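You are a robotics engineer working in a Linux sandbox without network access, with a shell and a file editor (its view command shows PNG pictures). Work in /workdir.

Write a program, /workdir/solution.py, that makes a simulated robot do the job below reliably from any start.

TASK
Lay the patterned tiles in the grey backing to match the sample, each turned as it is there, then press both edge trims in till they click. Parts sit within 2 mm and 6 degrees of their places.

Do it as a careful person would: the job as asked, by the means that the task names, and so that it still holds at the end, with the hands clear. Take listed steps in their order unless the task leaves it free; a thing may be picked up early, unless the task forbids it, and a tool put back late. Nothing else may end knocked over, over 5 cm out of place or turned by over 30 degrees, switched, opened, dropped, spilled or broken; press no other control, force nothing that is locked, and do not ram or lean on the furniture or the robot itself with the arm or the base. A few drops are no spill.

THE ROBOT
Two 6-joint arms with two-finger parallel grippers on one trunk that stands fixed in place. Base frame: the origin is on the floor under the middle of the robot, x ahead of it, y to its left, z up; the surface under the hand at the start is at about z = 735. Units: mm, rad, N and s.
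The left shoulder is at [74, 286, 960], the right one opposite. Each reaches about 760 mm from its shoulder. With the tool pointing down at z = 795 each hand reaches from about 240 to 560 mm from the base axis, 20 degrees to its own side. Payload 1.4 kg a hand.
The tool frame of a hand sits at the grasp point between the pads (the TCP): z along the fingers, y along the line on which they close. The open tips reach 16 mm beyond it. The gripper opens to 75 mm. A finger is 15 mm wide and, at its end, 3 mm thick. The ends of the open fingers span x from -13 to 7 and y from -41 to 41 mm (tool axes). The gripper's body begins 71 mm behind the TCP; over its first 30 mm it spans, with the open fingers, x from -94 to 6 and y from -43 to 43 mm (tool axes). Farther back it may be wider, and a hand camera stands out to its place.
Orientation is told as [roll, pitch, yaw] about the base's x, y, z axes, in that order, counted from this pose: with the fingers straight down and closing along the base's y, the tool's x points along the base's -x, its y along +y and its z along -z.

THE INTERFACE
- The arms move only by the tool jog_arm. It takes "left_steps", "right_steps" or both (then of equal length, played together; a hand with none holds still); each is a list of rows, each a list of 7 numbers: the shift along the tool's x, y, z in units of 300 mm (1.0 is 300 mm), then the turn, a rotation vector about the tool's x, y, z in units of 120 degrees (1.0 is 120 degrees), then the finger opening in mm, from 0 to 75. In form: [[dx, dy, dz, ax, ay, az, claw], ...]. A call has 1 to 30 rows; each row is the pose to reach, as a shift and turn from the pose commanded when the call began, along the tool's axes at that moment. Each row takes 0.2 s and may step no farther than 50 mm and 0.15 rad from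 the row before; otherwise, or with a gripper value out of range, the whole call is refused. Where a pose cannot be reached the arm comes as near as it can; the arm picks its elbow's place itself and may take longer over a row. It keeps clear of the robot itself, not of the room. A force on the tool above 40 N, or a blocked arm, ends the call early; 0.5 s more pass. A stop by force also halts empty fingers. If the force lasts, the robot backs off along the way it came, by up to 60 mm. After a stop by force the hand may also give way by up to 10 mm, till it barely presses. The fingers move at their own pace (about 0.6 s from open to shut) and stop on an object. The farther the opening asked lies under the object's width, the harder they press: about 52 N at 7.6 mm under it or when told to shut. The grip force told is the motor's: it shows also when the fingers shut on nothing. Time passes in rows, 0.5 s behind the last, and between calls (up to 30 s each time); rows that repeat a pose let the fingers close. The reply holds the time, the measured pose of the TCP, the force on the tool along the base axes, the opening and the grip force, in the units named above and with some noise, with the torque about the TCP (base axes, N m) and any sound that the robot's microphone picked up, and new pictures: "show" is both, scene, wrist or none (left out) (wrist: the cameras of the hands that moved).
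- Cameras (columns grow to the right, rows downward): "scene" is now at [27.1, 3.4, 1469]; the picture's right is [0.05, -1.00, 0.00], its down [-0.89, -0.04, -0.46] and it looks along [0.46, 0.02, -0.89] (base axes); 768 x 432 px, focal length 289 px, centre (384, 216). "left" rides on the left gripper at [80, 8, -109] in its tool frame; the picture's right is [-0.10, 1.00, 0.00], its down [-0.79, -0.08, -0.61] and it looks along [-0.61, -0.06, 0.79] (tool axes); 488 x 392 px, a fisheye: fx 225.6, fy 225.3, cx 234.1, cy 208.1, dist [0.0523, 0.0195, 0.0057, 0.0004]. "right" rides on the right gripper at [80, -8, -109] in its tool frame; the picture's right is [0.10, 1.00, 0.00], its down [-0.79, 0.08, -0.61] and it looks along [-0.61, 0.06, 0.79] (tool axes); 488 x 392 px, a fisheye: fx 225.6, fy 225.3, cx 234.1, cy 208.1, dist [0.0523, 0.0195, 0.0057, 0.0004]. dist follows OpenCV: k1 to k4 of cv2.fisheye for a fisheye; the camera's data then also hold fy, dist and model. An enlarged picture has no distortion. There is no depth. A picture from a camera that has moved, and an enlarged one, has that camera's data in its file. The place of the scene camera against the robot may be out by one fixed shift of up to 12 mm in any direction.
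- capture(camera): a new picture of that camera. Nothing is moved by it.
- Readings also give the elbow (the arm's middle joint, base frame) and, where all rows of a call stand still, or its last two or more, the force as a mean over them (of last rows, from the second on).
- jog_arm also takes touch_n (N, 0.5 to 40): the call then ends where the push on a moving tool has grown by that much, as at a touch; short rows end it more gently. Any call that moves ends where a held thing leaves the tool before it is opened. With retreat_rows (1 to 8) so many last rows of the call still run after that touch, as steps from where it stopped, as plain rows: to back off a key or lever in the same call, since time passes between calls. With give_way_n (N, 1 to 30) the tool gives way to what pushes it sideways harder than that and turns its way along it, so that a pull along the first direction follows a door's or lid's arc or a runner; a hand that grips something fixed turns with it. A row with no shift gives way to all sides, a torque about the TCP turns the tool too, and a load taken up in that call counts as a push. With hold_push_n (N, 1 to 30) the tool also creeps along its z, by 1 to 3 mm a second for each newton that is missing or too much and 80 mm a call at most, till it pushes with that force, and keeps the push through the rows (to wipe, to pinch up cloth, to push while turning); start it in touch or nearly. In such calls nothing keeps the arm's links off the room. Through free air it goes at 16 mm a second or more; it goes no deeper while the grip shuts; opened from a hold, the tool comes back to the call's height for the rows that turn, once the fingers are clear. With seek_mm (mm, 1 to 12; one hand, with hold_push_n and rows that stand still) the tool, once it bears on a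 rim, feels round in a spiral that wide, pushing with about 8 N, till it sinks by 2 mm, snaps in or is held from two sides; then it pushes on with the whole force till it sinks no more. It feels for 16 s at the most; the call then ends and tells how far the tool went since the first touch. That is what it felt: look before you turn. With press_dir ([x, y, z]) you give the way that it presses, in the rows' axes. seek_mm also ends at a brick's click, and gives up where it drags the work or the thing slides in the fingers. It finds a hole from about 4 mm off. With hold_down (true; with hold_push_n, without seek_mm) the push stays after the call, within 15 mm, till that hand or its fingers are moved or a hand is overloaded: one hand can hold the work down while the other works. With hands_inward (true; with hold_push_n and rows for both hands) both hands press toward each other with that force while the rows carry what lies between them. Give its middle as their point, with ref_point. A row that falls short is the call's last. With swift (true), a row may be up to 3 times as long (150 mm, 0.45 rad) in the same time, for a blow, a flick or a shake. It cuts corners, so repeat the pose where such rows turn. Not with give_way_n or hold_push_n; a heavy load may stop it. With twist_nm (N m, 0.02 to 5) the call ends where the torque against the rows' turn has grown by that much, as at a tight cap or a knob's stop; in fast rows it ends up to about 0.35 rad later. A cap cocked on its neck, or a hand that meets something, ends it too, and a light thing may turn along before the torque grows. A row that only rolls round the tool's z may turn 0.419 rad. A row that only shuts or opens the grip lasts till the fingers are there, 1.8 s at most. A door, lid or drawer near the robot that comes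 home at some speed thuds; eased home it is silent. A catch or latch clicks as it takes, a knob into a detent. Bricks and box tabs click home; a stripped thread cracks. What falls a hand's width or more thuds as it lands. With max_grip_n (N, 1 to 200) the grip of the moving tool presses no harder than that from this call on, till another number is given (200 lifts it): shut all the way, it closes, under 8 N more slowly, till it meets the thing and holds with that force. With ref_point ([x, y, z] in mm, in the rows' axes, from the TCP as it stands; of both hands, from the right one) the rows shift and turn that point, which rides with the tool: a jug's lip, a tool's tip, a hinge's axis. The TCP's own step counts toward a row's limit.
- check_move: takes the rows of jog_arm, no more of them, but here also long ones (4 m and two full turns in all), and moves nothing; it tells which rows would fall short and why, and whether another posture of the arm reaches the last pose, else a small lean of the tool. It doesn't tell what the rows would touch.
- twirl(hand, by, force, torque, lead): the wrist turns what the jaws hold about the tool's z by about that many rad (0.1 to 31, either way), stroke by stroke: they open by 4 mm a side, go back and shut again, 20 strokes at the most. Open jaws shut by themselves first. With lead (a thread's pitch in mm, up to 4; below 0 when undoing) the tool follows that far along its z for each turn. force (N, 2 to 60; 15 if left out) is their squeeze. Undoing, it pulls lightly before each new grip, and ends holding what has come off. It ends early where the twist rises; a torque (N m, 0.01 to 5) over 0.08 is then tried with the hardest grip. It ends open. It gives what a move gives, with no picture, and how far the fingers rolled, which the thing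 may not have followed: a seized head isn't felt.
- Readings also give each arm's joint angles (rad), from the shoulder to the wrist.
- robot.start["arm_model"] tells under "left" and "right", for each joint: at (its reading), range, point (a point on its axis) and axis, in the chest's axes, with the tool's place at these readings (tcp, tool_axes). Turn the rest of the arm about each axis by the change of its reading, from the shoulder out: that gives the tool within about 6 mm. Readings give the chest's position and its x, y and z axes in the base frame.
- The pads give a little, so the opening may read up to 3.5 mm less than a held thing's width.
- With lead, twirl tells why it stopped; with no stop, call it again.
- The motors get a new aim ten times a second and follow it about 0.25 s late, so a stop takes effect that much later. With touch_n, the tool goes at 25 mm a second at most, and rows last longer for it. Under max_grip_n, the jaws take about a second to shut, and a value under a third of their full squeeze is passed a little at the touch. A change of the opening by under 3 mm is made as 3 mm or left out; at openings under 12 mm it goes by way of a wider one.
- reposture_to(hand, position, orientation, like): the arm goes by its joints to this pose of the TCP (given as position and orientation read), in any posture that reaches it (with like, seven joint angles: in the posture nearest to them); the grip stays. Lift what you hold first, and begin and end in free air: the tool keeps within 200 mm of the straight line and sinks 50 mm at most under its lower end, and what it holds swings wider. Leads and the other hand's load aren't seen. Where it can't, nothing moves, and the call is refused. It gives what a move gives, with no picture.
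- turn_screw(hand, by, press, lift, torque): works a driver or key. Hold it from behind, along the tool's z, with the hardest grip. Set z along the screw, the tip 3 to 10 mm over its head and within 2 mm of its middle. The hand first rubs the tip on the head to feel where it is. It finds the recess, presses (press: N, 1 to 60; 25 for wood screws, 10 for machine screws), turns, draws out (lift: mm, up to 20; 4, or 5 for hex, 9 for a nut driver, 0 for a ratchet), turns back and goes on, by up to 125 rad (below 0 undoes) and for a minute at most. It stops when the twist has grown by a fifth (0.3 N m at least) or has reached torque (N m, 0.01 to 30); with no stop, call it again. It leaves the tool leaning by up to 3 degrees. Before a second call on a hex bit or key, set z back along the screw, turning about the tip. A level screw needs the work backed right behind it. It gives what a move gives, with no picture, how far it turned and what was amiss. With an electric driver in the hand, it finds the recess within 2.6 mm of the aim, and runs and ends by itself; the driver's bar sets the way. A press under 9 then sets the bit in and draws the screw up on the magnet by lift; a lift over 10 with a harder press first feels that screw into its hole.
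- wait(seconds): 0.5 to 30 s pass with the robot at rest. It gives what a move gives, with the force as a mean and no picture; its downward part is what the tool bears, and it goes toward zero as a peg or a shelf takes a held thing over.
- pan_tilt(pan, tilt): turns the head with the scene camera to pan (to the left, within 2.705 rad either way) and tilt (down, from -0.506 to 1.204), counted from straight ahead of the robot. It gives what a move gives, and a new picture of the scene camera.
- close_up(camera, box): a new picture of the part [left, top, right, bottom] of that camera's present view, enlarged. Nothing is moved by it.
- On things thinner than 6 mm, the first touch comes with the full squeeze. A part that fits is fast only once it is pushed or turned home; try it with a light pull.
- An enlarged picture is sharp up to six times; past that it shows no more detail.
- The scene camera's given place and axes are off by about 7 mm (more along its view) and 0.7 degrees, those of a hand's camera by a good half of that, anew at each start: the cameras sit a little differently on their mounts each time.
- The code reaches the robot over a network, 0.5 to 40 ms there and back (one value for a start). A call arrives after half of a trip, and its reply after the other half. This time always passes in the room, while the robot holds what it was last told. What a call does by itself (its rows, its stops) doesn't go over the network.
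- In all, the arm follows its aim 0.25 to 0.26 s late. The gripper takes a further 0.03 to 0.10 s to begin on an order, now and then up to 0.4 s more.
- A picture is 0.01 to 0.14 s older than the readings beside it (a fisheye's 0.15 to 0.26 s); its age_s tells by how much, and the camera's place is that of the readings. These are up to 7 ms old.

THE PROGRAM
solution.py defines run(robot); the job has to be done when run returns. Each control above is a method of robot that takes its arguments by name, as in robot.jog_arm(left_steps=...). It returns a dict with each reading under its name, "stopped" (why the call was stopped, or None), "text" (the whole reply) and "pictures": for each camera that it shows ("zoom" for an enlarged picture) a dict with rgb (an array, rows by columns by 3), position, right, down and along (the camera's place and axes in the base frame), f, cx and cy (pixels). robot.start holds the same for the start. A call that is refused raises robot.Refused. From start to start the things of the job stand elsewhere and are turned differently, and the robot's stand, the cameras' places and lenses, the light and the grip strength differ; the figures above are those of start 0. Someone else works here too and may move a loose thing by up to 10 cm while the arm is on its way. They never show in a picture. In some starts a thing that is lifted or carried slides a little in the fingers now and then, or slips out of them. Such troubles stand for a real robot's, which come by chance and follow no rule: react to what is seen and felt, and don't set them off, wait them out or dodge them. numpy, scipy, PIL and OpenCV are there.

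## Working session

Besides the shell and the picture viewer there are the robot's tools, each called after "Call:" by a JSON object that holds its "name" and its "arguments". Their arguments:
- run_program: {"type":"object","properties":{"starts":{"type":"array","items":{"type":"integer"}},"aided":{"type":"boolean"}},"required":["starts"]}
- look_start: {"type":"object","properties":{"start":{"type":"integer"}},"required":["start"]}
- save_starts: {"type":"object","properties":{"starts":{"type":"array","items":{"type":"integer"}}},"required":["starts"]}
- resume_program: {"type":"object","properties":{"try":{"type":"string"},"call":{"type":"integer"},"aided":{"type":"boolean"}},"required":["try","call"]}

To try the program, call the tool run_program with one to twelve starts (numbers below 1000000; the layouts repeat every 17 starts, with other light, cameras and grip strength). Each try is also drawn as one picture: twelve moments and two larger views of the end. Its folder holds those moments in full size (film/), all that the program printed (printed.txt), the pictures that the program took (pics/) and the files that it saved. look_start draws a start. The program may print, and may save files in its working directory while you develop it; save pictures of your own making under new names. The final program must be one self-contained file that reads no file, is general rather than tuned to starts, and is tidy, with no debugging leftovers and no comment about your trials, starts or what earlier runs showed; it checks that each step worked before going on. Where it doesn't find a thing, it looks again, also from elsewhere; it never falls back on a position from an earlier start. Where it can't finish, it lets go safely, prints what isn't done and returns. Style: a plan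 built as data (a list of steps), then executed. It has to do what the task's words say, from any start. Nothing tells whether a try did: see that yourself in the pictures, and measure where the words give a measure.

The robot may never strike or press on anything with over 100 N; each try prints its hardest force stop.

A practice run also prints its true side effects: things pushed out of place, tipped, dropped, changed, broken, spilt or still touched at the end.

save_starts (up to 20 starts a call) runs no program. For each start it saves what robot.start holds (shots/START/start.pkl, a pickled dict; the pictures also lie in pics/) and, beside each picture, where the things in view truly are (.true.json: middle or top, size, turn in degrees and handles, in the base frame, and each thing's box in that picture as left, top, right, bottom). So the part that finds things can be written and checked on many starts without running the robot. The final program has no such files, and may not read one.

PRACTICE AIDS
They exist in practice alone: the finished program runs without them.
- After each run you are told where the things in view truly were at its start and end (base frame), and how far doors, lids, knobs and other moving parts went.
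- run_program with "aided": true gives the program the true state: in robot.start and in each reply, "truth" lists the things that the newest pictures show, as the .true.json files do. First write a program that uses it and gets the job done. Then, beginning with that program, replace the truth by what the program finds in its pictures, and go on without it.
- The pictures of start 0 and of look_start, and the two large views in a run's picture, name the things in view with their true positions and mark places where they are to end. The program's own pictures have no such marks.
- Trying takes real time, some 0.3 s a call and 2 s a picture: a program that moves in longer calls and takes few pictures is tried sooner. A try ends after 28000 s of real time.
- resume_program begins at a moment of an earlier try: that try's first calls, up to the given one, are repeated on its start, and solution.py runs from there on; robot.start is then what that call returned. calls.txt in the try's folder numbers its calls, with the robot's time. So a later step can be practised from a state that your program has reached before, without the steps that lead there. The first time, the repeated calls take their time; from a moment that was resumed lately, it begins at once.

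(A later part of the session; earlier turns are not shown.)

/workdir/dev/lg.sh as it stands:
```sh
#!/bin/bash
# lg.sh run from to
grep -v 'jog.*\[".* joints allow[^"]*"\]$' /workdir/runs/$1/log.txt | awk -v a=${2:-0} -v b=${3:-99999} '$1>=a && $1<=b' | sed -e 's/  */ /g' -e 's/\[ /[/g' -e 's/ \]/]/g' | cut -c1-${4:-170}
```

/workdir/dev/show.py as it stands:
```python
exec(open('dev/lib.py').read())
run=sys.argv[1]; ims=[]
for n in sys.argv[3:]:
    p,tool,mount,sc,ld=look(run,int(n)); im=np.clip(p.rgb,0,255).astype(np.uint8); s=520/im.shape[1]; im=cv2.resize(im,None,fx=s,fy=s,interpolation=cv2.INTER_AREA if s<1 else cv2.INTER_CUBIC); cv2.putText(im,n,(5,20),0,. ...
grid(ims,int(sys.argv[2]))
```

Call:
{"name": "run_program", "arguments": {"starts": [120,122,133,134,135,146,137,145], "aided": true}}

```text
start 120: the program ran to its end; ended at 940 s after 674 calls; force stops 0; side effects: none; picture: runs/034_start120/film.png
truly, at the start (base frame, mm): yellow patterned tile middle [385.0, -150.0, 759.0], turned 87.0 degrees; blue patterned tile middle [295.0, 300.0, 759.0], turned -93.0 degrees; green patterned tile middle [340.0, 390.0, 759.0], turned 177.0 degrees; blue patterned tile middle [340.0, -240.0, 759.0], turned -177.0 degrees; yellow patterned tile middle [385.0, 300.0, 759.0], turned -90.0 degrees; blue patterned tile middle [295.0, -150.0, 759.0], turned 3.0 degrees; yellow patterned tile middle [430.0, -240.0, 759.0], turned -93.0 degrees; green patterned tile middle [475.0, -150.0, 759.0], turned 180.0 degrees; yellow patterned tile middle [475.0, 300.0, 759.0], turned 93.0 degrees; blue patterned tile middle [430.0, 390.0, 759.0], turned 90.0 degrees; aluminium edge trim middle [223.0, -37.0, 757.0], turned -94.0 degrees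; aluminium edge trim middle [554.0, -101.0, 757.0], turned 79.0 degrees; grey tile backing middle [365.0, 75.0, 758.0], turned -90.0 degrees; tiling kit board middle [465.0, 75.0, 745.0], turned -90.0 degrees; finished border sample middle [660.0, 75.0, 830.0], turned -90.0 degrees; orange work t-shirt middle [360.0, -554.0, 776.0], its own corners (two of the hem, then the upper outer ends) [[224.0, -510.0, 737.0], [360.0, -536.0, 736.0], [274.0, -631.0, 738.0], [290.0, -475.0, 736.0]], the middle of its top edge [499.0, -563.0, 744.0], 13% lying open
truly, at the end (base frame, mm): yellow patterned tile middle [392.0, 183.0, 769.0], turned 0.0 degrees; blue patterned tile middle [392.0, 129.0, 769.0], turned -90.0 degrees; green patterned tile middle [393.0, 75.0, 769.0], turned -90.0 degrees; blue patterned tile middle [338.0, -33.0, 769.0], turned -180.0 degrees; yellow patterned tile middle [339.0, 129.0, 769.0], turned 180.0 degrees; blue patterned tile middle [338.0, 183.0, 769.0], turned 90.0 degrees; yellow patterned tile middle [393.0, -33.0, 769.0], turned -90.0 degrees; green patterned tile middle [338.0, 75.0, 769.0], turned 90.0 degrees; yellow patterned tile middle [338.0, 21.0, 769.0], turned 90.0 degrees; blue patterned tile middle [392.0, 21.0, 769.0], turned 0.0 degrees; aluminium edge trim middle [301.0, 75.0, 769.0], turned -90.0 degrees; aluminium edge trim middle [429.0, 75.0, 769.0], turned 90.0 degrees; orange work t-shirt middle [360.0, -554.0, 776.0], its own corners (two of the hem, then the upper outer ends) [[224.0, -510.0, 737.0], [360.0, -536.0, 736.0], [274.0, -631.0, 738.0], [290.0, -475.0, 736.0]], the middle of its top edge [499.0, -563.0, 744.0], 13% lying open
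486 press the near trim into its slot: the trim is not where it was
674 The tiles are laid and both trims have clicked home.

start 122: the program ran to its end; ended at 2600 s after 1393 calls; force stops 0; side effects: none; picture: runs/034_start122/film.png
truly, at the start (base frame, mm): yellow patterned tile middle [485.0, -100.0, 759.0], turned 87.0 degrees; blue patterned tile middle [395.0, 350.0, 759.0], turned -93.0 degrees; green patterned tile middle [440.0, 440.0, 759.0], turned 177.0 degrees; blue patterned tile middle [440.0, -190.0, 759.0], turned -177.0 degrees; yellow patterned tile middle [485.0, 350.0, 759.0], turned -90.0 degrees; blue patterned tile middle [395.0, -100.0, 759.0], turned 3.0 degrees; yellow patterned tile middle [530.0, -190.0, 759.0], turned -93.0 degrees; green patterned tile middle [575.0, -100.0, 759.0], turned -180.0 degrees; yellow patterned tile middle [575.0, 350.0, 759.0], turned 93.0 degrees; blue patterned tile middle [530.0, 440.0, 759.0], turned 90.0 degrees; aluminium edge trim middle [595.0, 125.0, 757.0], turned -90.0 degrees; aluminium edge trim middle [659.0, 100.0, 757.0], turned -89.0 degrees; grey tile backing middle [465.0, 125.0, 758.0], turned -90.0 degrees; tiling kit board middle [565.0, 125.0, 745.0], turned -90.0 degrees; finished border sample middle [760.0, 125.0, 830.0], turned -90.0 degrees
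truly, at the end (base frame, mm): yellow patterned tile middle [438.0, 71.0, 769.0], turned 90.0 degrees; blue patterned tile middle [433.0, 320.0, 759.0], turned 77.0 degrees; green patterned tile middle [438.0, 125.0, 769.0], turned 90.0 degrees; blue patterned tile middle [438.0, 17.0, 769.0], turned -180.0 degrees; yellow patterned tile middle [486.0, 351.0, 759.0], turned -91.0 degrees; blue patterned tile middle [492.0, 71.0, 769.0], turned 0.0 degrees; yellow patterned tile middle [492.0, 17.0, 769.0], turned -90.0 degrees; green patterned tile middle [492.0, 125.0, 769.0], turned -90.0 degrees; yellow patterned tile middle [437.0, 179.0, 769.0], turned -180.0 degrees; blue patterned tile middle [492.0, 179.0, 769.0], turned -90.0 degrees; aluminium edge trim middle [595.0, 125.0, 757.0], turned -90.0 degrees; aluminium edge trim middle [659.0, 100.0, 757.0], turned -89.0 degrees; orange work t-shirt middle [460.0, -504.0, 776.0], its own corners (two of the hem, then the upper outer ends) [[324.0, -460.0, 737.0], [460.0, -486.0, 736.0], [374.0, -581.0, 738.0], [390.0, -425.0, 736.0]], the middle of its top edge [599.0, -513.0, 744.0], 13% lying open; grey tile backing middle [465.0, 125.0, 758.0], turned -90.0 degrees
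59 lay the tile in row 1, column 1: something holds the right hand back
70 lay the tile in row 1, column 1: something holds the right hand back
94 lay the tile in row 1, column 1: the fingers do not get round the blue tile
104 lay the tile in row 1, column 1: something holds the right hand back
114 lay the tile in row 1, column 1: something holds the right hand back
206 lay the tile in row 2, column 1: the backing is not where it was
263 lay the tile in row 1, column 2: the yellow tile is not where it was
370 lay the tile in row 1, column 3: the right arm does not reach that far
401 lay the tile in row 1, column 3: the green tile is not in its cell
634 lay the tile in row 2, column 4: the left arm stopped in row 30 (left hand): the held thing left the tool; the
704 lay the tile in row 2, column 4: the left arm stopped in row 6 (left hand): the held thing left the tool; the 
894 lay the tile in row 1, column 5: no blue tile is to be found
949 lay the tile in row 1, column 5: no blue tile is to be found
1004 lay the tile in row 1, column 5: no blue tile is to be found
1059 lay the tile in row 1, column 5: no blue tile is to be found
1114 lay the tile in row 1, column 5: no blue tile is to be found
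1169 lay the tile in row 1, column 5: no blue tile is to be found
1224 lay the tile in row 1, column 5: no blue tile is to be found
1279 lay the tile in row 1, column 5: no blue tile is to be found
1334 lay the tile in row 1, column 5: no blue tile is to be found
1389 lay the tile in row 1, column 5: no blue tile is to be found
1393 Not done: lay the tile in row 1, column 5; lay the tile in row 2, column 5; check the tiles; press the near tr

start 133: the program ran to its end; ended at 928 s after 716 calls; force stops 0; side effects: none; picture: runs/034_start133/film.png
truly, at the start (base frame, mm): yellow patterned tile middle [335.0, -100.0, 759.0], turned 87.0 degrees; blue patterned tile middle [245.0, 350.0, 759.0], turned -93.0 degrees; green patterned tile middle [290.0, 440.0, 759.0], turned 177.0 degrees; blue patterned tile middle [290.0, -190.0, 759.0], turned -177.0 degrees; yellow patterned tile middle [335.0, 350.0, 759.0], turned -90.0 degrees; blue patterned tile middle [245.0, -100.0, 759.0], turned 3.0 degrees; yellow patterned tile middle [380.0, -190.0, 759.0], turned -93.0 degrees; green patterned tile middle [425.0, -100.0, 759.0], turned -180.0 degrees; yellow patterned tile middle [425.0, 350.0, 759.0], turned 93.0 degrees; blue patterned tile middle [380.0, 440.0, 759.0], turned 90.0 degrees; aluminium edge trim middle [445.0, 125.0, 757.0], turned -90.0 degrees; aluminium edge trim middle [490.0, 125.0, 757.0], turned -90.0 degrees; grey tile backing middle [315.0, 125.0, 758.0], turned -90.0 degrees; tiling kit board middle [415.0, 125.0, 745.0], turned -90.0 degrees; finished border sample middle [610.0, 125.0, 830.0], turned -90.0 degrees; orange work t-shirt middle [310.0, -504.0, 776.0], its own corners (two of the hem,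 then the upper outer ends) [[174.0, -460.0, 737.0], [310.0, -486.0, 736.0], [224.0, -581.0, 738.0], [240.0, -425.0, 736.0]], the middle of its top edge [449.0, -513.0, 744.0], 13% lying open
truly, at the end (base frame, mm): yellow patterned tile middle [288.0, 71.0, 769.0], turned 90.0 degrees; blue patterned tile middle [287.0, 17.0, 769.0], turned 180.0 degrees; green patterned tile middle [342.0, 125.0, 769.0], turned -90.0 degrees; blue patterned tile middle [342.0, 179.0, 769.0], turned -90.0 degrees; yellow patterned tile middle [342.0, 233.0, 769.0], turned 0.0 degrees; blue patterned tile middle [288.0, 233.0, 769.0], turned 90.0 degrees; yellow patterned tile middle [342.0, 17.0, 769.0], turned -90.0 degrees; green patterned tile middle [288.0, 124.0, 769.0], turned 90.0 degrees; yellow patterned tile middle [289.0, 179.0, 769.0], turned 180.0 degrees; blue patterned tile middle [342.0, 71.0, 769.0], turned 0.0 degrees; aluminium edge trim middle [251.0, 125.0, 769.0], turned -90.0 degrees; aluminium edge trim middle [379.0, 125.0, 769.0], turned -90.0 degrees; orange work t-shirt middle [310.0, -504.0, 776.0], its own corners (two of the hem, then the upper outer ends) [[174.0, -460.0, 737.0], [310.0, -486.0, 736.0], [224.0, -581.0, 738.0], [240.0, -425.0, 736.0]], the middle of its top edge [449.0, -513.0, 744.0], 13% lying open; grey tile backing middle [315.0, 125.0, 758.0], turned -90.0 degrees; tiling kit board middle [415.0, 125.0, 745.0], turned -90.0 degrees
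360 lay the tile in row 2, column 4: the blue tile does not lie as it seemed to
716 The tiles are laid and both trims have clicked home.

start 134: the program ran to its end; ended at 873 s after 657 calls; force stops 0; side effects: none; picture: runs/034_start134/film.png
truly, at the start (base frame, mm): yellow patterned tile middle [335.0, -100.0, 759.0], turned 87.0 degrees; blue patterned tile middle [245.0, 350.0, 759.0], turned -93.0 degrees; green patterned tile middle [290.0, 440.0, 759.0], turned 177.0 degrees; blue patterned tile middle [290.0, -190.0, 759.0], turned -177.0 degrees; yellow patterned tile middle [335.0, 350.0, 759.0], turned -90.0 degrees; blue patterned tile middle [245.0, -100.0, 759.0], turned 3.0 degrees; yellow patterned tile middle [380.0, -190.0, 759.0], turned -93.0 degrees; green patterned tile middle [425.0, -100.0, 759.0], turned -180.0 degrees; yellow patterned tile middle [425.0, 350.0, 759.0], turned 93.0 degrees; blue patterned tile middle [380.0, 440.0, 759.0], turned 90.0 degrees; aluminium edge trim middle [445.0, 125.0, 757.0], turned -90.0 degrees; aluminium edge trim middle [490.0, 125.0, 757.0], turned -90.0 degrees; grey tile backing middle [315.0, 125.0, 758.0], turned -90.0 degrees; tiling kit board middle [415.0, 125.0, 745.0], turned -90.0 degrees; finished border sample middle [610.0, 125.0, 830.0], turned -90.0 degrees; orange work t-shirt middle [310.0, -504.0, 776.0], its own corners (two of the hem, then the upper outer ends) [[174.0, -460.0, 737.0], [310.0, -486.0, 736.0], [224.0, -581.0, 738.0], [240.0, -425.0, 736.0]], the middle of its top edge [449.0, -513.0, 744.0], 13% lying open
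truly, at the end (base frame, mm): yellow patterned tile middle [288.0, 71.0, 769.0], turned 90.0 degrees; blue patterned tile middle [288.0, 233.0, 769.0], turned 90.0 degrees; green patterned tile middle [288.0, 125.0, 769.0], turned 90.0 degrees; blue patterned tile middle [342.0, 178.0, 769.0], turned -90.0 degrees; yellow patterned tile middle [289.0, 179.0, 769.0], turned 180.0 degrees; blue patterned tile middle [342.0, 71.0, 769.0], turned 0.0 degrees; yellow patterned tile middle [343.0, 17.0, 769.0], turned -90.0 degrees; green patterned tile middle [342.0, 125.0, 769.0], turned -90.0 degrees; yellow patterned tile middle [342.0, 233.0, 769.0], turned 0.0 degrees; blue patterned tile middle [288.0, 17.0, 769.0], turned -180.0 degrees; aluminium edge trim middle [251.0, 125.0, 769.0], turned -90.0 degrees; aluminium edge trim middle [379.0, 125.0, 769.0], turned -90.0 degrees; orange work t-shirt middle [310.0, -504.0, 776.0], its own corners (two of the hem, then the upper outer ends) [[174.0, -460.0, 737.0], [310.0, -486.0, 736.0], [224.0, -581.0, 738.0], [240.0, -425.0, 736.0]], the middle of its top edge [449.0, -513.0, 744.0], 13% lying open; grey tile backing middle [315.0, 125.0, 758.0], turned -90.0 degrees; tiling kit board middle [415.0, 125.0, 745.0], turned -90.0 degrees
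657 The tiles are laid and both trims have clicked home.

start 135: the program ran to its end; ended at 1323 s after 887 calls; force stops 0; side effects: none; picture: runs/034_start135/film.png
truly, at the start (base frame, mm): yellow patterned tile middle [335.0, -100.0, 759.0], turned 87.0 degrees; blue patterned tile middle [245.0, 350.0, 759.0], turned -93.0 degrees; green patterned tile middle [290.0, 440.0, 759.0], turned 177.0 degrees; blue patterned tile middle [290.0, -190.0, 759.0], turned -177.0 degrees; yellow patterned tile middle [335.0, 350.0, 759.0], turned -90.0 degrees; blue patterned tile middle [245.0, -100.0, 759.0], turned 3.0 degrees; yellow patterned tile middle [380.0, -190.0, 759.0], turned -93.0 degrees; green patterned tile middle [425.0, -100.0, 759.0], turned -180.0 degrees; yellow patterned tile middle [425.0, 350.0, 759.0], turned 93.0 degrees; blue patterned tile middle [380.0, 440.0, 759.0], turned 90.0 degrees; aluminium edge trim middle [445.0, 125.0, 757.0], turned -90.0 degrees; aluminium edge trim middle [490.0, 125.0, 757.0], turned -90.0 degrees; grey tile backing middle [315.0, 125.0, 758.0], turned -90.0 degrees; tiling kit board middle [415.0, 125.0, 745.0], turned -90.0 degrees; finished border sample middle [610.0, 125.0, 830.0], turned -90.0 degrees; orange work t-shirt middle [310.0, -504.0, 776.0], its own corners (two of the hem, then the upper outer ends) [[174.0, -460.0, 737.0], [310.0, -486.0, 736.0], [224.0, -581.0, 738.0], [240.0, -425.0, 736.0]], the middle of its top edge [449.0, -513.0, 744.0], 13% lying open
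truly, at the end (base frame, mm): yellow patterned tile middle [288.0, 71.0, 769.0], turned 90.0 degrees; blue patterned tile middle [288.0, 17.0, 769.0], turned 180.0 degrees; green patterned tile middle [342.0, 125.0, 769.0], turned -90.0 degrees; blue patterned tile middle [343.0, 179.0, 769.0], turned -90.0 degrees; yellow patterned tile middle [342.0, 17.0, 769.0], turned -90.0 degrees; blue patterned tile middle [288.0, 233.0, 769.0], turned 90.0 degrees; yellow patterned tile middle [343.0, 233.0, 769.0], turned 0.0 degrees; green patterned tile middle [288.0, 125.0, 769.0], turned 90.0 degrees; yellow patterned tile middle [289.0, 179.0, 769.0], turned 180.0 degrees; blue patterned tile middle [342.0, 71.0, 769.0], turned 0.0 degrees; aluminium edge trim middle [251.0, 125.0, 769.0], turned -90.0 degrees; aluminium edge trim middle [379.0, 125.0, 769.0], turned -90.0 degrees; orange work t-shirt middle [310.0, -504.0, 776.0], its own corners (two of the hem, then the upper outer ends) [[174.0, -460.0, 737.0], [310.0, -486.0, 736.0], [224.0, -581.0, 738.0], [240.0, -425.0, 736.0]], the middle of its top edge [449.0, -513.0, 744.0], 13% lying open; grey tile backing middle [315.0, 125.0, 758.0], turned -90.0 degrees; tiling kit board middle [415.0, 125.0, 745.0], turned -90.0 degrees
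887 The tiles are laid and both trims have clicked home.

start 146: the program ran to its end; ended at 883 s after 673 calls; force stops 0; side effects: none; picture: runs/034_start146/film.png
truly, at the start (base frame, mm): yellow patterned tile middle [335.0, -100.0, 759.0], turned 87.0 degrees; blue patterned tile middle [245.0, 350.0, 759.0], turned -93.0 degrees; green patterned tile middle [290.0, 440.0, 759.0], turned 177.0 degrees; blue patterned tile middle [290.0, -190.0, 759.0], turned -177.0 degrees; yellow patterned tile middle [335.0, 350.0, 759.0], turned -90.0 degrees; blue patterned tile middle [245.0, -100.0, 759.0], turned 3.0 degrees; yellow patterned tile middle [380.0, -190.0, 759.0], turned -93.0 degrees; green patterned tile middle [425.0, -100.0, 759.0], turned -180.0 degrees; yellow patterned tile middle [425.0, 350.0, 759.0], turned 93.0 degrees; blue patterned tile middle [380.0, 440.0, 759.0], turned 90.0 degrees; aluminium edge trim middle [445.0, 125.0, 757.0], turned -90.0 degrees; aluminium edge trim middle [490.0, 125.0, 757.0], turned -90.0 degrees; grey tile backing middle [315.0, 125.0, 758.0], turned -90.0 degrees; tiling kit board middle [415.0, 125.0, 745.0], turned -90.0 degrees; finished border sample middle [610.0, 125.0, 830.0], turned -90.0 degrees; orange work t-shirt middle [310.0, -504.0, 776.0], its own corners (two of the hem, then the upper outer ends) [[174.0, -460.0, 737.0], [310.0, -486.0, 736.0], [224.0, -581.0, 738.0], [240.0, -425.0, 736.0]], the middle of its top edge [449.0, -513.0, 744.0], 13% lying open
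truly, at the end (base frame, mm): yellow patterned tile middle [289.0, 71.0, 769.0], turned 90.0 degrees; blue patterned tile middle [288.0, 233.0, 769.0], turned 90.0 degrees; green patterned tile middle [288.0, 125.0, 769.0], turned 90.0 degrees; blue patterned tile middle [288.0, 17.0, 769.0], turned -180.0 degrees; yellow patterned tile middle [342.0, 17.0, 769.0], turned -90.0 degrees; blue patterned tile middle [343.0, 71.0, 769.0], turned 0.0 degrees; yellow patterned tile middle [342.0, 233.0, 769.0], turned 0.0 degrees; green patterned tile middle [342.0, 125.0, 769.0], turned -90.0 degrees; yellow patterned tile middle [289.0, 179.0, 769.0], turned -180.0 degrees; blue patterned tile middle [342.0, 179.0, 769.0], turned -90.0 degrees; aluminium edge trim middle [251.0, 125.0, 769.0], turned -90.0 degrees; aluminium edge trim middle [379.0, 125.0, 769.0], turned -90.0 degrees; orange work t-shirt middle [310.0, -504.0, 776.0], its own corners (two of the hem, then the upper outer ends) [[174.0, -460.0, 737.0], [310.0, -486.0, 736.0], [224.0, -581.0, 738.0], [240.0, -425.0, 736.0]], the middle of its top edge [449.0, -513.0, 744.0], 13% lying open; grey tile backing middle [315.0, 125.0, 758.0], turned -90.0 degrees; tiling kit board middle [415.0, 125.0, 745.0], turned -90.0 degrees
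673 The tiles are laid and both trims have clicked home.

start 137: the program ran to its end; ended at 887 s after 668 calls; force stops 0; side effects: none; picture: runs/034_start137/film.png
truly, at the start (base frame, mm): yellow patterned tile middle [385.0, -150.0, 759.0], turned 87.0 degrees; blue patterned tile middle [295.0, 300.0, 759.0], turned -93.0 degrees; green patterned tile middle [340.0, 390.0, 759.0], turned 177.0 degrees; blue patterned tile middle [340.0, -240.0, 759.0], turned -177.0 degrees; yellow patterned tile middle [385.0, 300.0, 759.0], turned -90.0 degrees; blue patterned tile middle [295.0, -150.0, 759.0], turned 3.0 degrees; yellow patterned tile middle [430.0, -240.0, 759.0], turned -93.0 degrees; green patterned tile middle [475.0, -150.0, 759.0], turned 180.0 degrees; yellow patterned tile middle [475.0, 300.0, 759.0], turned 93.0 degrees; blue patterned tile middle [430.0, 390.0, 759.0], turned 90.0 degrees; aluminium edge trim middle [223.0, -37.0, 757.0], turned -94.0 degrees; aluminium edge trim middle [554.0, -101.0, 757.0], turned 79.0 degrees; grey tile backing middle [365.0, 75.0, 758.0], turned -90.0 degrees; tiling kit board middle [465.0, 75.0, 745.0], turned -90.0 degrees; finished border sample middle [660.0, 75.0, 830.0], turned -90.0 degrees; orange work t-shirt middle [360.0, -554.0, 776.0], its own corners (two of the hem, then the upper outer ends) [[224.0, -510.0, 737.0], [360.0, -536.0, 736.0], [274.0, -631.0, 738.0], [290.0, -475.0, 736.0]], the middle of its top edge [499.0, -563.0, 744.0], 13% lying open
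truly, at the end (base frame, mm): yellow patterned tile middle [338.0, 21.0, 769.0], turned 90.0 degrees; blue patterned tile middle [392.0, 129.0, 769.0], turned -90.0 degrees; green patterned tile middle [392.0, 75.0, 769.0], turned -90.0 degrees; blue patterned tile middle [339.0, -33.0, 769.0], turned -180.0 degrees; yellow patterned tile middle [339.0, 130.0, 769.0], turned 180.0 degrees; blue patterned tile middle [392.0, 21.0, 769.0], turned 0.0 degrees; yellow patterned tile middle [392.0, -33.0, 769.0], turned -90.0 degrees; green patterned tile middle [338.0, 75.0, 769.0], turned 90.0 degrees; yellow patterned tile middle [392.0, 183.0, 769.0], turned 0.0 degrees; blue patterned tile middle [338.0, 183.0, 769.0], turned 90.0 degrees; aluminium edge trim middle [301.0, 75.0, 769.0], turned -90.0 degrees; aluminium edge trim middle [429.0, 75.0, 769.0], turned 90.0 degrees; orange work t-shirt middle [360.0, -554.0, 776.0], its own corners (two of the hem, then the upper outer ends) [[224.0, -510.0, 737.0], [360.0, -536.0, 736.0], [274.0, -631.0, 738.0], [290.0, -475.0, 736.0]], the middle of its top edge [499.0, -563.0, 744.0], 13% lying open
668 The tiles are laid and both trims have clicked home.

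start 145: the program ran to its end; ended at 1031 s after 782 calls; force stops 0; side effects: none; picture: runs/034_start145/film.png
truly, at the start (base frame, mm): yellow patterned tile middle [385.0, -100.0, 759.0], turned 87.0 degrees; blue patterned tile middle [295.0, 350.0, 759.0], turned -93.0 degrees; green patterned tile middle [340.0, 440.0, 759.0], turned 177.0 degrees; blue patterned tile middle [340.0, -190.0, 759.0], turned -177.0 degrees; yellow patterned tile middle [385.0, 350.0, 759.0], turned -90.0 degrees; blue patterned tile middle [295.0, -100.0, 759.0], turned 3.0 degrees; yellow patterned tile middle [430.0, -190.0, 759.0], turned -93.0 degrees; green patterned tile middle [475.0, -100.0, 759.0], turned -180.0 degrees; yellow patterned tile middle [475.0, 350.0, 759.0], turned 93.0 degrees; blue patterned tile middle [430.0, 440.0, 759.0], turned 90.0 degrees; aluminium edge trim middle [495.0, 125.0, 757.0], turned -90.0 degrees; aluminium edge trim middle [540.0, 125.0, 757.0], turned -90.0 degrees; grey tile backing middle [365.0, 125.0, 758.0], turned -90.0 degrees; tiling kit board middle [465.0, 125.0, 745.0], turned -90.0 degrees; finished border sample middle [660.0, 125.0, 830.0], turned -90.0 degrees
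truly, at the end (base frame, mm): yellow patterned tile middle [338.0, 71.0, 769.0], turned 90.0 degrees; blue patterned tile middle [392.0, 71.0, 769.0], turned 0.0 degrees; green patterned tile middle [392.0, 125.0, 769.0], turned -90.0 degrees; blue patterned tile middle [338.0, 17.0, 769.0], turned 180.0 degrees; yellow patterned tile middle [338.0, 179.0, 769.0], turned -180.0 degrees; blue patterned tile middle [392.0, 179.0, 769.0], turned -90.0 degrees; yellow patterned tile middle [392.0, 233.0, 769.0], turned 0.0 degrees; green patterned tile middle [338.0, 124.0, 769.0], turned 90.0 degrees; yellow patterned tile middle [392.0, 17.0, 769.0], turned -90.0 degrees; blue patterned tile middle [338.0, 233.0, 769.0], turned 90.0 degrees; aluminium edge trim middle [301.0, 125.0, 769.0], turned -90.0 degrees; aluminium edge trim middle [429.0, 125.0, 769.0], turned -90.0 degrees; orange work t-shirt middle [360.0, -504.0, 776.0], its own corners (two of the hem, then the upper outer ends) [[224.0, -460.0, 737.0], [360.0, -486.0, 736.0], [274.0, -581.0, 738.0], [290.0, -425.0, 736.0]], the middle of its top edge [499.0, -513.0, 744.0], 13% lying open; grey tile backing middle [365.0, 125.0, 758.0], turned -90.0 degrees
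201 lay the tile in row 2, column 2: the left arm stopped in row 3 (left hand): the held thing left the tool; the 
323 lay the tile in row 1, column 3: the right arm stopped in row 7 (right hand): the held thing left the tool; th
454 lay the tile in row 1, column 5: the left arm stopped in row 8 (left hand): the held thing left the tool; the 
549 lay the tile in row 2, column 5: the yellow tile is not where it was
782 The tiles are laid and both trims have clicked home.
```

```bash
cd /workdir; dev/lg.sh 034_start122 0 130 170 | cut -c1-170 | head -120
```

```text
 0 0 STEP find the backing with the left camera
 3 7 fingers left True [83.2 7.8 -109.6]
 4 7 STEP read the sample
 6 12 STEP survey the left side
 8 15 kit 0.43 n434 [-0.5 -4.8 -1.6 0.1 0.3 0.2] NO
 8 15 scan left [-48. 65. 151.] missing {'blue': 1, 'yellow': 2, 'green': 1, 'trim': 2} loose 6
 10 21 kit 0.86 n907 [1.4 0.1 -0.5 0.3 -0.1 0.2] 
 10 21 scan left [-59. 51. 131.] missing {'blue': 1, 'yellow': 1, 'trim': 2} loose 8
 12 29 kit 0.97 n718 [0.5 4.5 0.9 0.4 0. 0.1] 
 12 29 scan left [-38. 147. 111.] missing {'blue': 1, 'yellow': 1, 'trim': 2} loose 8
 14 36 kit 0.93 n1003 [5.4 -1.4 -1.2 0.4 -0. 0.] 
 14 36 scan left [-4. 218. 149.] missing {'blue': 1, 'yellow': 1, 'trim': 1} loose 9
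 16 42 kit 0.98 n1008 [2.7 -1.9 0.5 -0.1 0. -0.3] 
 16 42 scan left [77. 96. 150.] missing {'blue': 1, 'yellow': 1} loose 10
 16 42 STEP find the backing with the right camera
 19 54 fingers right True [80.3 -8. -113.9]
 20 54 STEP survey the right side
 22 58 kit 0.85 n799 [-3.7 3.4 0.7 0.4 0.3 0.] 
 22 58 scan right [-82. -111. 152.] missing {} loose 12
 24 61 kit 0.86 n893 [0.8 2.4 0.9 0.4 0.1 -0.1] 
 24 61 scan right [-74. -67. 127.] missing {} loose 12
 26 68 kit 0.91 n544 [1.8 -2.1 0.8 -0.1 0.2 -0.1] 
 26 68 scan right [-41. -148. 110.] missing {} loose 12
 28 72 kit 0.89 n962 [3.1 -1.5 -2. -0.3 0.1 -0.1] 
 28 72 scan right [-10. -219. 150.] missing {} loose 12
 30 76 kit 0.91 n823 [0.4 1.5 0.5 0.1 0. 0.] 
 30 76 scan right [12. -158. 152.] missing {} loose 12
 30 76 STEP find all parts
 30 76 STEP lay the tile in row 1, column 1
 30 76 take blue [-26. -313. 1.] right pitch 10 cell 0 False
 32 81 tile 0.99 y3 0.01 [3.6 3.2 -4.1 -0.1 -0.7 0.5] F [0.5 0. 0.5]
 34 83 tile 1.00 y3 0.01 [0.2 -0. -0.3 -0. 0.1 0.] F [-0.6 -0.4 -0.4]
 40 88 tile 0.97 y3 0.01 [-1.6 -0.3 0.2 0. 0.1 0.1] F [-0.2 0.4 -0.5]
 40 88 close
 42 92 held gap 49.0 F [0.6 0.3 -1.7]
 44 95 FAULT tile blue [-22.8 -262.6 35.8 -0.6 -0.6 -88.4]
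 45 96 TRUTH blue patterned tile [443. -144. 760.] 180.0 21
 45 96 !! lay the tile in row 1, column 1: forced drop
 45 96 recover
 51 103 kit 0.86 n396 [1.2 -2.3 -1.9 -0.4 -0.1 0.1] 
 52 103 tile 0.90 b1 0.01 [-0.7 -0.3 -3. -0.3 11.5 0.6] F [-2.6 -0.6 -0.5]
 52 103 scan right [-22. -258. 139.] missing {} loose 12
 52 103 take blue [-22. -268. -3.] right pitch 10 cell 0 False
 54 110 tile 1.00 b1 0.01 [1.8 1.5 -0.1 1.2 4. -0.1] F [-0.1 0.2 0.5]
 56 112 tile 0.97 b1 0.01 [0.2 -0.1 -0.2 0.1 0.1 0.1] F [-0.2 -0.2 0.3]
 57 114 jog right F [-0.1 -0.7 8.] gap 62.9 []
 58 115 jog right F [-1.4 -1.3 11.9] gap 62.9 []
 59 116 jog right F [-2.5 -2.3 14.6] gap 62.7 []
 59 116 !! lay the tile in row 1, column 1: something holds the right hand back
 59 116 recover
 62 121 take blue [-22. -268. -3.] right pitch 20 cell 0 False
 64 124 tile 1.00 b1 0.01 [0.4 1.4 -0.8 1.3 4.2 -0.1] F [0.1 -0.7 0.4]
 67 126 tile 0.96 b1 0.01 [-0. 0.3 0. 0.3 0. 0.2] F [0.8 0.9 0.6]
 68 128 jog right F [-1.9 -1. 7.7] gap 62.9 []
 69 129 jog right F [-3.5 -2.2 11.3] gap 62.9 []
 70 130 jog right F [-5. -3.2 15.7] gap 62.7 []
 70 130 !! lay the tile in row 1, column 1: something holds the right hand back
 70 130 recover
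 73 135 take blue [-22. -268. -3.] right pitch 20 cell 0 False
 75 141 tile 0.97 b1 0.01 [3.4 1.2 -0.1 0.7 3.4 -0.2] F [-0.3 0. 0.2]
 78 144 tile 0.94 b1 0.01 [-0.4 0.8 0.4 0.1 0.2 0.1] F [0.8 0.1 -1.6]
 83 148 tile 0.88 b0 0.37 [-1.7 -0.5 -1.4 -0.1 0.5 0.2] F [1.2 0.2 -0.7]
 87 152 tile 0.88 b0 0.39 [1.4 0. 0.8 0.2 -0.4 -0.3] F [0.5 -0.1 -0.1]
 91 156 tile 0.90 b0 0.39 [-2.1 -0.5 -1.8 -0.3 0.5 0.4] F [-2.1 0.3 0.2]
 94 159 tile 0.84 b0 0.39 [0.8 0.2 0.9 0.1 -0.1 -0.1] F [0. -0.4 0.]
 94 159 !! lay the tile in row 1, column 1: the fingers do not get round the blue tile
 94 159 recover
 97 165 take blue [-22. -268. -3.] right pitch 10 cell 0 False
 99 171 tile 1.00 b0 0.39 [0.1 0.7 -0.8 1.1 3.9 0.] F [0.2 -0.4 -0.3]
 101 173 tile 0.97 b0 0.39 [2.2 0.9 0.7 0.3 0.1 -0.2] F [-0.6 0.9 0.5]
 102 174 jog right F [0.1 -0.1 7.7] gap 62.9 []
 103 175 jog right F [-1.1 -1.5 12.2] gap 62.7 []
 104 176 jog right F [-3.2 -1.6 13.9] gap 62.7 []
 104 176 !! lay the tile in row 1, column 1: something holds the right hand back
 104 176 recover
 105 178 jog right F [0.2 -1.7 7.2] gap 62.9 []
 107 182 take blue [-22. -268. -3.] right pitch 30 cell 0 False
 109 184 tile 1.00 b0 0.39 [1. 2.1 -0.7 1.5 4.1 -0.2] F [-0.5 0.2 1.]
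 111 186 tile 0.97 b0 0.39 [0.9 0.4 0.5 0. 0. -0.2] F [0.5 -0.4 0.8]
 114 190 !! lay the tile in row 1, column 1: something holds the right hand back
 114 190 recover
 117 195 take blue [-22. -268. -3.] right pitch 10 cell 0 False
 119 201 tile 0.96 b0 0.39 [2.8 1.3 0.5 0.9 3.7 0.4] F [-0.1 0.5 0.6]
 121 203 tile 0.97 b0 0.39 [0.2 0. -0.6 -0.1 0.1 -0.1] F [1.6 -0.5 -0.1]
 127 208 tile 0.95 b0 0.39 [-2.2 -0.5 -0.5 -0.1 -0.1 0.2] F [0.5 -0.1 0.1]
 127 208 close
 129 212 held gap 49.0 F [-0.1 0. -1.1]
```

```bash
cd /workdir; dev/lg.sh 034_start122 620 900 170 | grep -v -E 'kit |miss \[|heldtile' | cut -c1-150 | head -110
```

```text
 623 869 tile 1.00 g0 0.25 [-0.1 -1. 0.6 -0. 0.1 0.1] F [1.2 0.5 0.]
 627 873 tile 0.98 g0 0.25 [0.2 0.4 -0.6 0.2 -0.1 -0.1] F [1.6 0.1 0.]
 630 875 tile 0.99 g0 0.25 [0.3 -0.1 0.1 0.1 -0.1 0.] F [-0.2 0. 0.2]
 630 875 close
 632 879 held gap 49.2 F [0.1 -0.5 -0.5]
 634 887 jog left F [-0.7 -0.1 -0.6] gap 40.5 ['stopped in row 30 (left hand): the held thing left the tool; the commanded pose is now the measured on
 634 887 !! lay the tile in row 2, column 4: the left arm stopped in row 30 (left hand): the held thing left the tool; the commanded pose is now the m
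 634 887 recover
 642 900 tile 0.86 b0 1.00 [0.3 -0.1 0.3 -0.1 -1.3 -0.1] F [-0.4 -0.2 -1.]
 642 900 scan left [34. 77. 139.] missing {'blue': 1} loose 4
 644 905 scan left [36. 79. 139.] missing {'blue': 1} loose 4
 646 909 scan left [33. 79. 134.] missing {'blue': 1} loose 4
 648 916 scan left [-130. 57. 152.] missing {'blue': 1} loose 4
 650 920 scan left [-131. 290. 150.] missing {'blue': 1} loose 4
 652 925 scan left [11. 60. 150.] missing {'blue': 1} loose 4
 654 929 scan left [9. 288. 154.] missing {'blue': 1} loose 4
 656 934 scan left [50. 78. 151.] missing {'blue': 1} loose 4
 658 938 scan left [64. 271. 147.] missing {'blue': 1} loose 4
 660 944 scan left [-132. 61. 147.] missing {'blue': 1} loose 4
 662 948 scan left [-128. 290. 149.] missing {'blue': 1} loose 4
 664 953 scan left [12. 60. 151.] missing {'blue': 1} loose 4
 666 958 scan left [12. 288. 150.] missing {'blue': 1} loose 4
 668 962 scan left [30. 86. 150.] missing {'blue': 1} loose 4
 670 966 scan left [27. 262. 151.] missing {'blue': 1} loose 4
 673 978 scan right [-140. -71. 150.] missing {'blue': 1} loose 4
 675 982 scan right [-129. -288. 152.] missing {'blue': 1} loose 4
 677 986 scan right [-73. -130. 150.] missing {'blue': 1} loose 4
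 679 990 scan right [10. -287. 151.] missing {'blue': 1} loose 4
 681 992 scan right [41. -315. 149.] missing {'blue': 1} loose 4
 683 998 scan right [-131. -62. 146.] missing {'blue': 1} loose 4
 685 1002 scan right [-129. -289. 151.] missing {'blue': 1} loose 4
 687 1006 scan right [-68. -128. 152.] missing {'blue': 1} loose 4
 689 1010 scan right [11. -292. 151.] missing {'blue': 1} loose 4
 691 1012 scan right [24. -321. 150.] missing {'blue': 1} loose 4
 691 1012 take blue [37. 99. 7.] left pitch 0 cell 8 False
 694 1024 tile 1.00 g0 0.25 [-0.9 -6.1 4.9 0.1 -0.1 -0.6] F [-0.4 0.6 0.6]
 696 1026 tile 0.96 g0 0.25 [0.1 0. -0.2 -0.2 0.2 -0.1] F [-0.5 0.4 -0.1]
 702 1031 tile 0.93 g0 0.25 [-0. 1. 0.3 -0. -0.1 0.1] F [-1. 0.1 -0.5]
 702 1031 close
 704 1035 jog left F [0.4 0.6 -0.2] gap 39.5 ['stopped in row 6 (left hand): the held thing left the tool; the commanded pose is now the measured one'
 704 1035 !! lay the tile in row 2, column 4: the left arm stopped in row 6 (left hand): the held thing left the tool; the commanded pose is now the m
 704 1035 recover
 711 1042 tile 0.86 b0 1.00 [0.3 -0.2 0.4 0.2 -1.3 -0.1] F [-2. 0.7 -0.2]
 711 1042 scan left [36. 92. 137.] missing {'blue': 1} loose 4
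 713 1048 scan left [36. 94. 136.] missing {'blue': 1} loose 4
 715 1051 scan left [38. 94. 138.] missing {'blue': 1} loose 4
 717 1058 scan left [-130. 57. 152.] missing {'blue': 1} loose 4
 719 1062 scan left [-130. 288. 149.] missing {'blue': 1} loose 4
 721 1067 scan left [9. 58. 150.] missing {'blue': 1} loose 4
 723 1072 scan left [11. 288. 151.] missing {'blue': 1} loose 4
 725 1077 scan left [47. 80. 151.] missing {'blue': 1} loose 4
 727 1081 scan left [66. 271. 153.] missing {'blue': 1} loose 4
 729 1087 scan left [-130. 59. 148.] missing {'blue': 1} loose 4
 731 1092 scan left [-128. 290. 149.] missing {'blue': 1} loose 4
 732 1096 jog left F [-6.4 2.4 -2.3] gap 74.5 []
 733 1096 scan left [10. 60. 148.] missing {'blue': 1} loose 4
 735 1101 scan left [11. 290. 151.] missing {'blue': 1} loose 4
 738 1105 tile 0.41 y3 0.32 [-5.9 -5.8 13.5 -38.7 46.6 5.4] NO F [-2.7 1.1 -0.2]
 738 1105 scan left [30. 82. 150.] missing {'blue': 1} loose 4
 740 1110 scan left [26. 262. 154.] missing {'blue': 1} loose 4
 743 1121 scan right [-140. -73. 148.] missing {'blue': 1} loose 4
 745 1125 scan right [-128. -286. 153.] missing {'blue': 1} loose 4
 747 1129 scan right [-71. -131. 152.] missing {'blue': 1} loose 4
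 749 1133 scan right [8. -290. 149.] missing {'blue': 1} loose 4
 751 1135 scan right [44. -314. 150.] missing {'blue': 1} loose 4
 752 1141 jog right F [-4.9 -5.7 -1.6] gap 74.9 []
 753 1141 scan right [-132. -60. 147.] missing {'blue': 1} loose 4
 755 1145 scan right [-128. -288. 152.] missing {'blue': 1} loose 4
 757 1149 scan right [-66. -128. 151.] missing {'blue': 1} loose 4
 759 1153 scan right [9. -291. 150.] missing {'blue': 1} loose 4
 761 1155 scan right [25. -321. 152.] missing {'blue': 1} loose 4
 761 1155 take blue [33. 98. 7.] left pitch 10 cell 8 False
 764 1166 tile 1.00 g0 0.27 [0.7 -6.2 5.4 -0.2 -0.2 -0.5] F [-0.6 -0.1 -0.3]
 767 1169 tile 1.00 g0 0.27 [-0. 1.1 0.1 0.1 0.2 0.] F [0. 0.3 -0.2]
 772 1173 tile 0.99 g0 0.27 [-0.2 0.8 0.6 -0. 0.2 0.2] F [0.5 -0.6 0.4]
 772 1173 close
 774 1177 held gap 49.2 F [-0.1 -0.8 0.]
 785 1186 TRUTH blue patterned tile [492. 179. 769.] -90.0 0
 785 1186 let go
 789 1189 tile 1.00 g0 0.27 [-0.2 0.3 0.4 -0.4 0.3 0.2] F [0.5 -0.1 -1.]
 793 1199 scan left [36. 92. 138.] missing {'blue': 1} loose 3
 795 1205 scan left [35. 95. 135.] missing {'blue': 1} loose 3
 797 1208 scan left [39. 94. 141.] missing {'blue': 1} loose 3
 799 1215 scan left [-130. 58. 150.] missing {'blue': 1} loose 3
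 801 1220 scan left [-129. 289. 151.] missing {'blue': 1} loose 3
 803 1224 scan left [10. 57. 151.] missing {'blue': 1} loose 3
 805 1229 scan left [9. 289. 150.] missing {'blue': 1} loose 3
 807 1233 scan left [49. 79. 152.] missing {'blue': 1} loose 3
 809 1238 scan left [63. 271. 151.] missing {'blue': 1} loose 3
 811 1243 scan left [-127. 59. 151.] missing {'blue': 1} loose 3
 813 1248 scan left [-132. 290. 151.] missing {'blue': 1} loose 3
 815 1252 scan left [12. 63. 152.] missing {'blue': 1} loose 3
 817 1257 scan left [11. 290. 152.] missing {'blue': 1} loose 3
 819 1261 scan left [31. 84. 151.] missing {'blue': 1} loose 3
 821 1265 scan left [24. 261. 148.] missing {'blue': 1} loose 3
 824 1276 scan right [-142. -70. 150.] missing {'blue': 1} loose 3
 826 1281 scan right [-130. -290. 153.] missing {'blue': 1} loose 3
 828 1285 scan right [-72. -128. 150.] missing {'blue': 1} loose 3
 830 1289 scan right [11. -289. 149.] missing {'blue': 1} loose 3
 832 1291 scan right [40. -316. 150.] missing {'blue': 1} loose 3
 834 1297 scan right [-128. -59. 149.] missing {'blue': 1} loose 3
 836 1301 scan right [-128. -292. 152.] missing {'blue': 1} loose 3
 838 1305 scan right [-66. -130. 148.] missing {'blue': 1} loose 3
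 840 1309 scan right [11. -291. 151.] missing {'blue': 1} loose 3
 842 1311 scan right [23. -319. 149.] missing {'blue': 1} loose 3
 842 1311 STEP lay the tile in row 1, column 5
 845 1321 scan left [34. 94. 135.] missing {'blue': 1} loose 3
 847 1327 scan left [37. 95. 134.] missing {'blue': 1} loose 3
 849 1330 scan left [36. 95. 136.] missing {'blue': 1} loose 3
 851 1337 scan left [-128. 55. 151.] missing {'blue': 1} loose 3
```

```bash
cd /workdir; dev/lg.sh 034_start122 130 640 170 | grep -E 'take|TRUTH|FAULT|!!|scan|PUT' | cut -c1-130 | tail -42; python3 dev/show.py 034_start122 3 54 56 111 654 666 670
```

```text
 427 578 scan left [-21. -9. 139.] missing {} loose 8
 427 578 take green [-23. -12. 15.] left pitch 0 cell 7 False
 463 617 TRUTH green patterned tile [492. 125. 769.] -90.0 0
 467 620 take green [-26. 314. 2.] left pitch 0 cell 2 False
 487 645 TRUTH green patterned tile [438. 125. 769.] 90.0 0
 491 648 take yellow [108. 225. 1.] left pitch 0 cell 3 False
 505 671 FAULT tile yellow [-6.4 77.7 39.4 -0.9 0.1 167.1]
 506 672 !! lay the tile in row 1, column 4: forced drop
 514 681 scan left [-4. 76. 142.] missing {} loose 6
 514 681 take yellow [-4. 77. 12.] left pitch 0 cell 3 False
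 542 710 TRUTH yellow patterned tile [438. 179. 769.] -180.0 0
 546 713 take blue [-70. 225. -1.] left pitch 0 cell 8 False
 559 732 FAULT tile blue [-28.2 151.7 37.9 0.2 -0.2 -1.5]
 560 733 TRUTH blue patterned tile [433. 320. 759.] 77.0 164
 560 733 !! lay the tile in row 2, column 4: forced drop
 566 742 scan left [-25. 150. 137.] missing {'blue': 1} loose 4
 568 747 scan left [-27. 152. 134.] missing {'blue': 1} loose 4
 570 751 scan left [-25. 153. 137.] missing {'blue': 1} loose 4
 572 758 scan left [-130. 59. 151.] missing {'blue': 1} loose 4
 574 762 scan left [-130. 288. 148.] missing {'blue': 1} loose 4
 576 767 scan left [9. 58. 151.] missing {'blue': 1} loose 4
 578 772 scan left [10. 288. 149.] missing {'blue': 1} loose 4
 580 776 scan left [50. 80. 153.] missing {'blue': 1} loose 4
 582 780 scan left [66. 270. 151.] missing {'blue': 1} loose 4
 584 786 scan left [-128. 58. 151.] missing {'blue': 1} loose 4
 586 790 scan left [-130. 289. 148.] missing {'blue': 1} loose 4
 588 795 scan left [11. 60. 152.] missing {'blue': 1} loose 4
 590 799 scan left [12. 291. 151.] missing {'blue': 1} loose 4
 592 804 scan left [28. 84. 148.] missing {'blue': 1} loose 4
 594 808 scan left [26. 263. 149.] missing {'blue': 1} loose 4
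 597 819 scan right [-142. -71. 153.] missing {'blue': 1} loose 4
 599 823 scan right [-129. -287. 153.] missing {'blue': 1} loose 4
 601 827 scan right [-71. -131. 149.] missing {'blue': 1} loose 4
 603 831 scan right [9. -288. 152.] missing {'blue': 1} loose 4
 605 833 scan right [43. -315. 152.] missing {'blue': 1} loose 4
 607 839 scan right [-129. -60. 149.] missing {'blue': 1} loose 4
 609 843 scan right [-128. -288. 153.] missing {'blue': 1} loose 4
 611 847 scan right [-68. -131. 149.] missing {'blue': 1} loose 4
 613 851 scan right [12. -289. 150.] missing {'blue': 1} loose 4
 615 853 scan right [23. -320. 146.] missing {'blue': 1} loose 4
 615 853 take blue [63. 315. 0.] left pitch 0 cell 8 False
 634 887 !! lay the tile in row 2, column 4: the left arm stopped in row 30 (left hand): the held thing left the tool; the command
```

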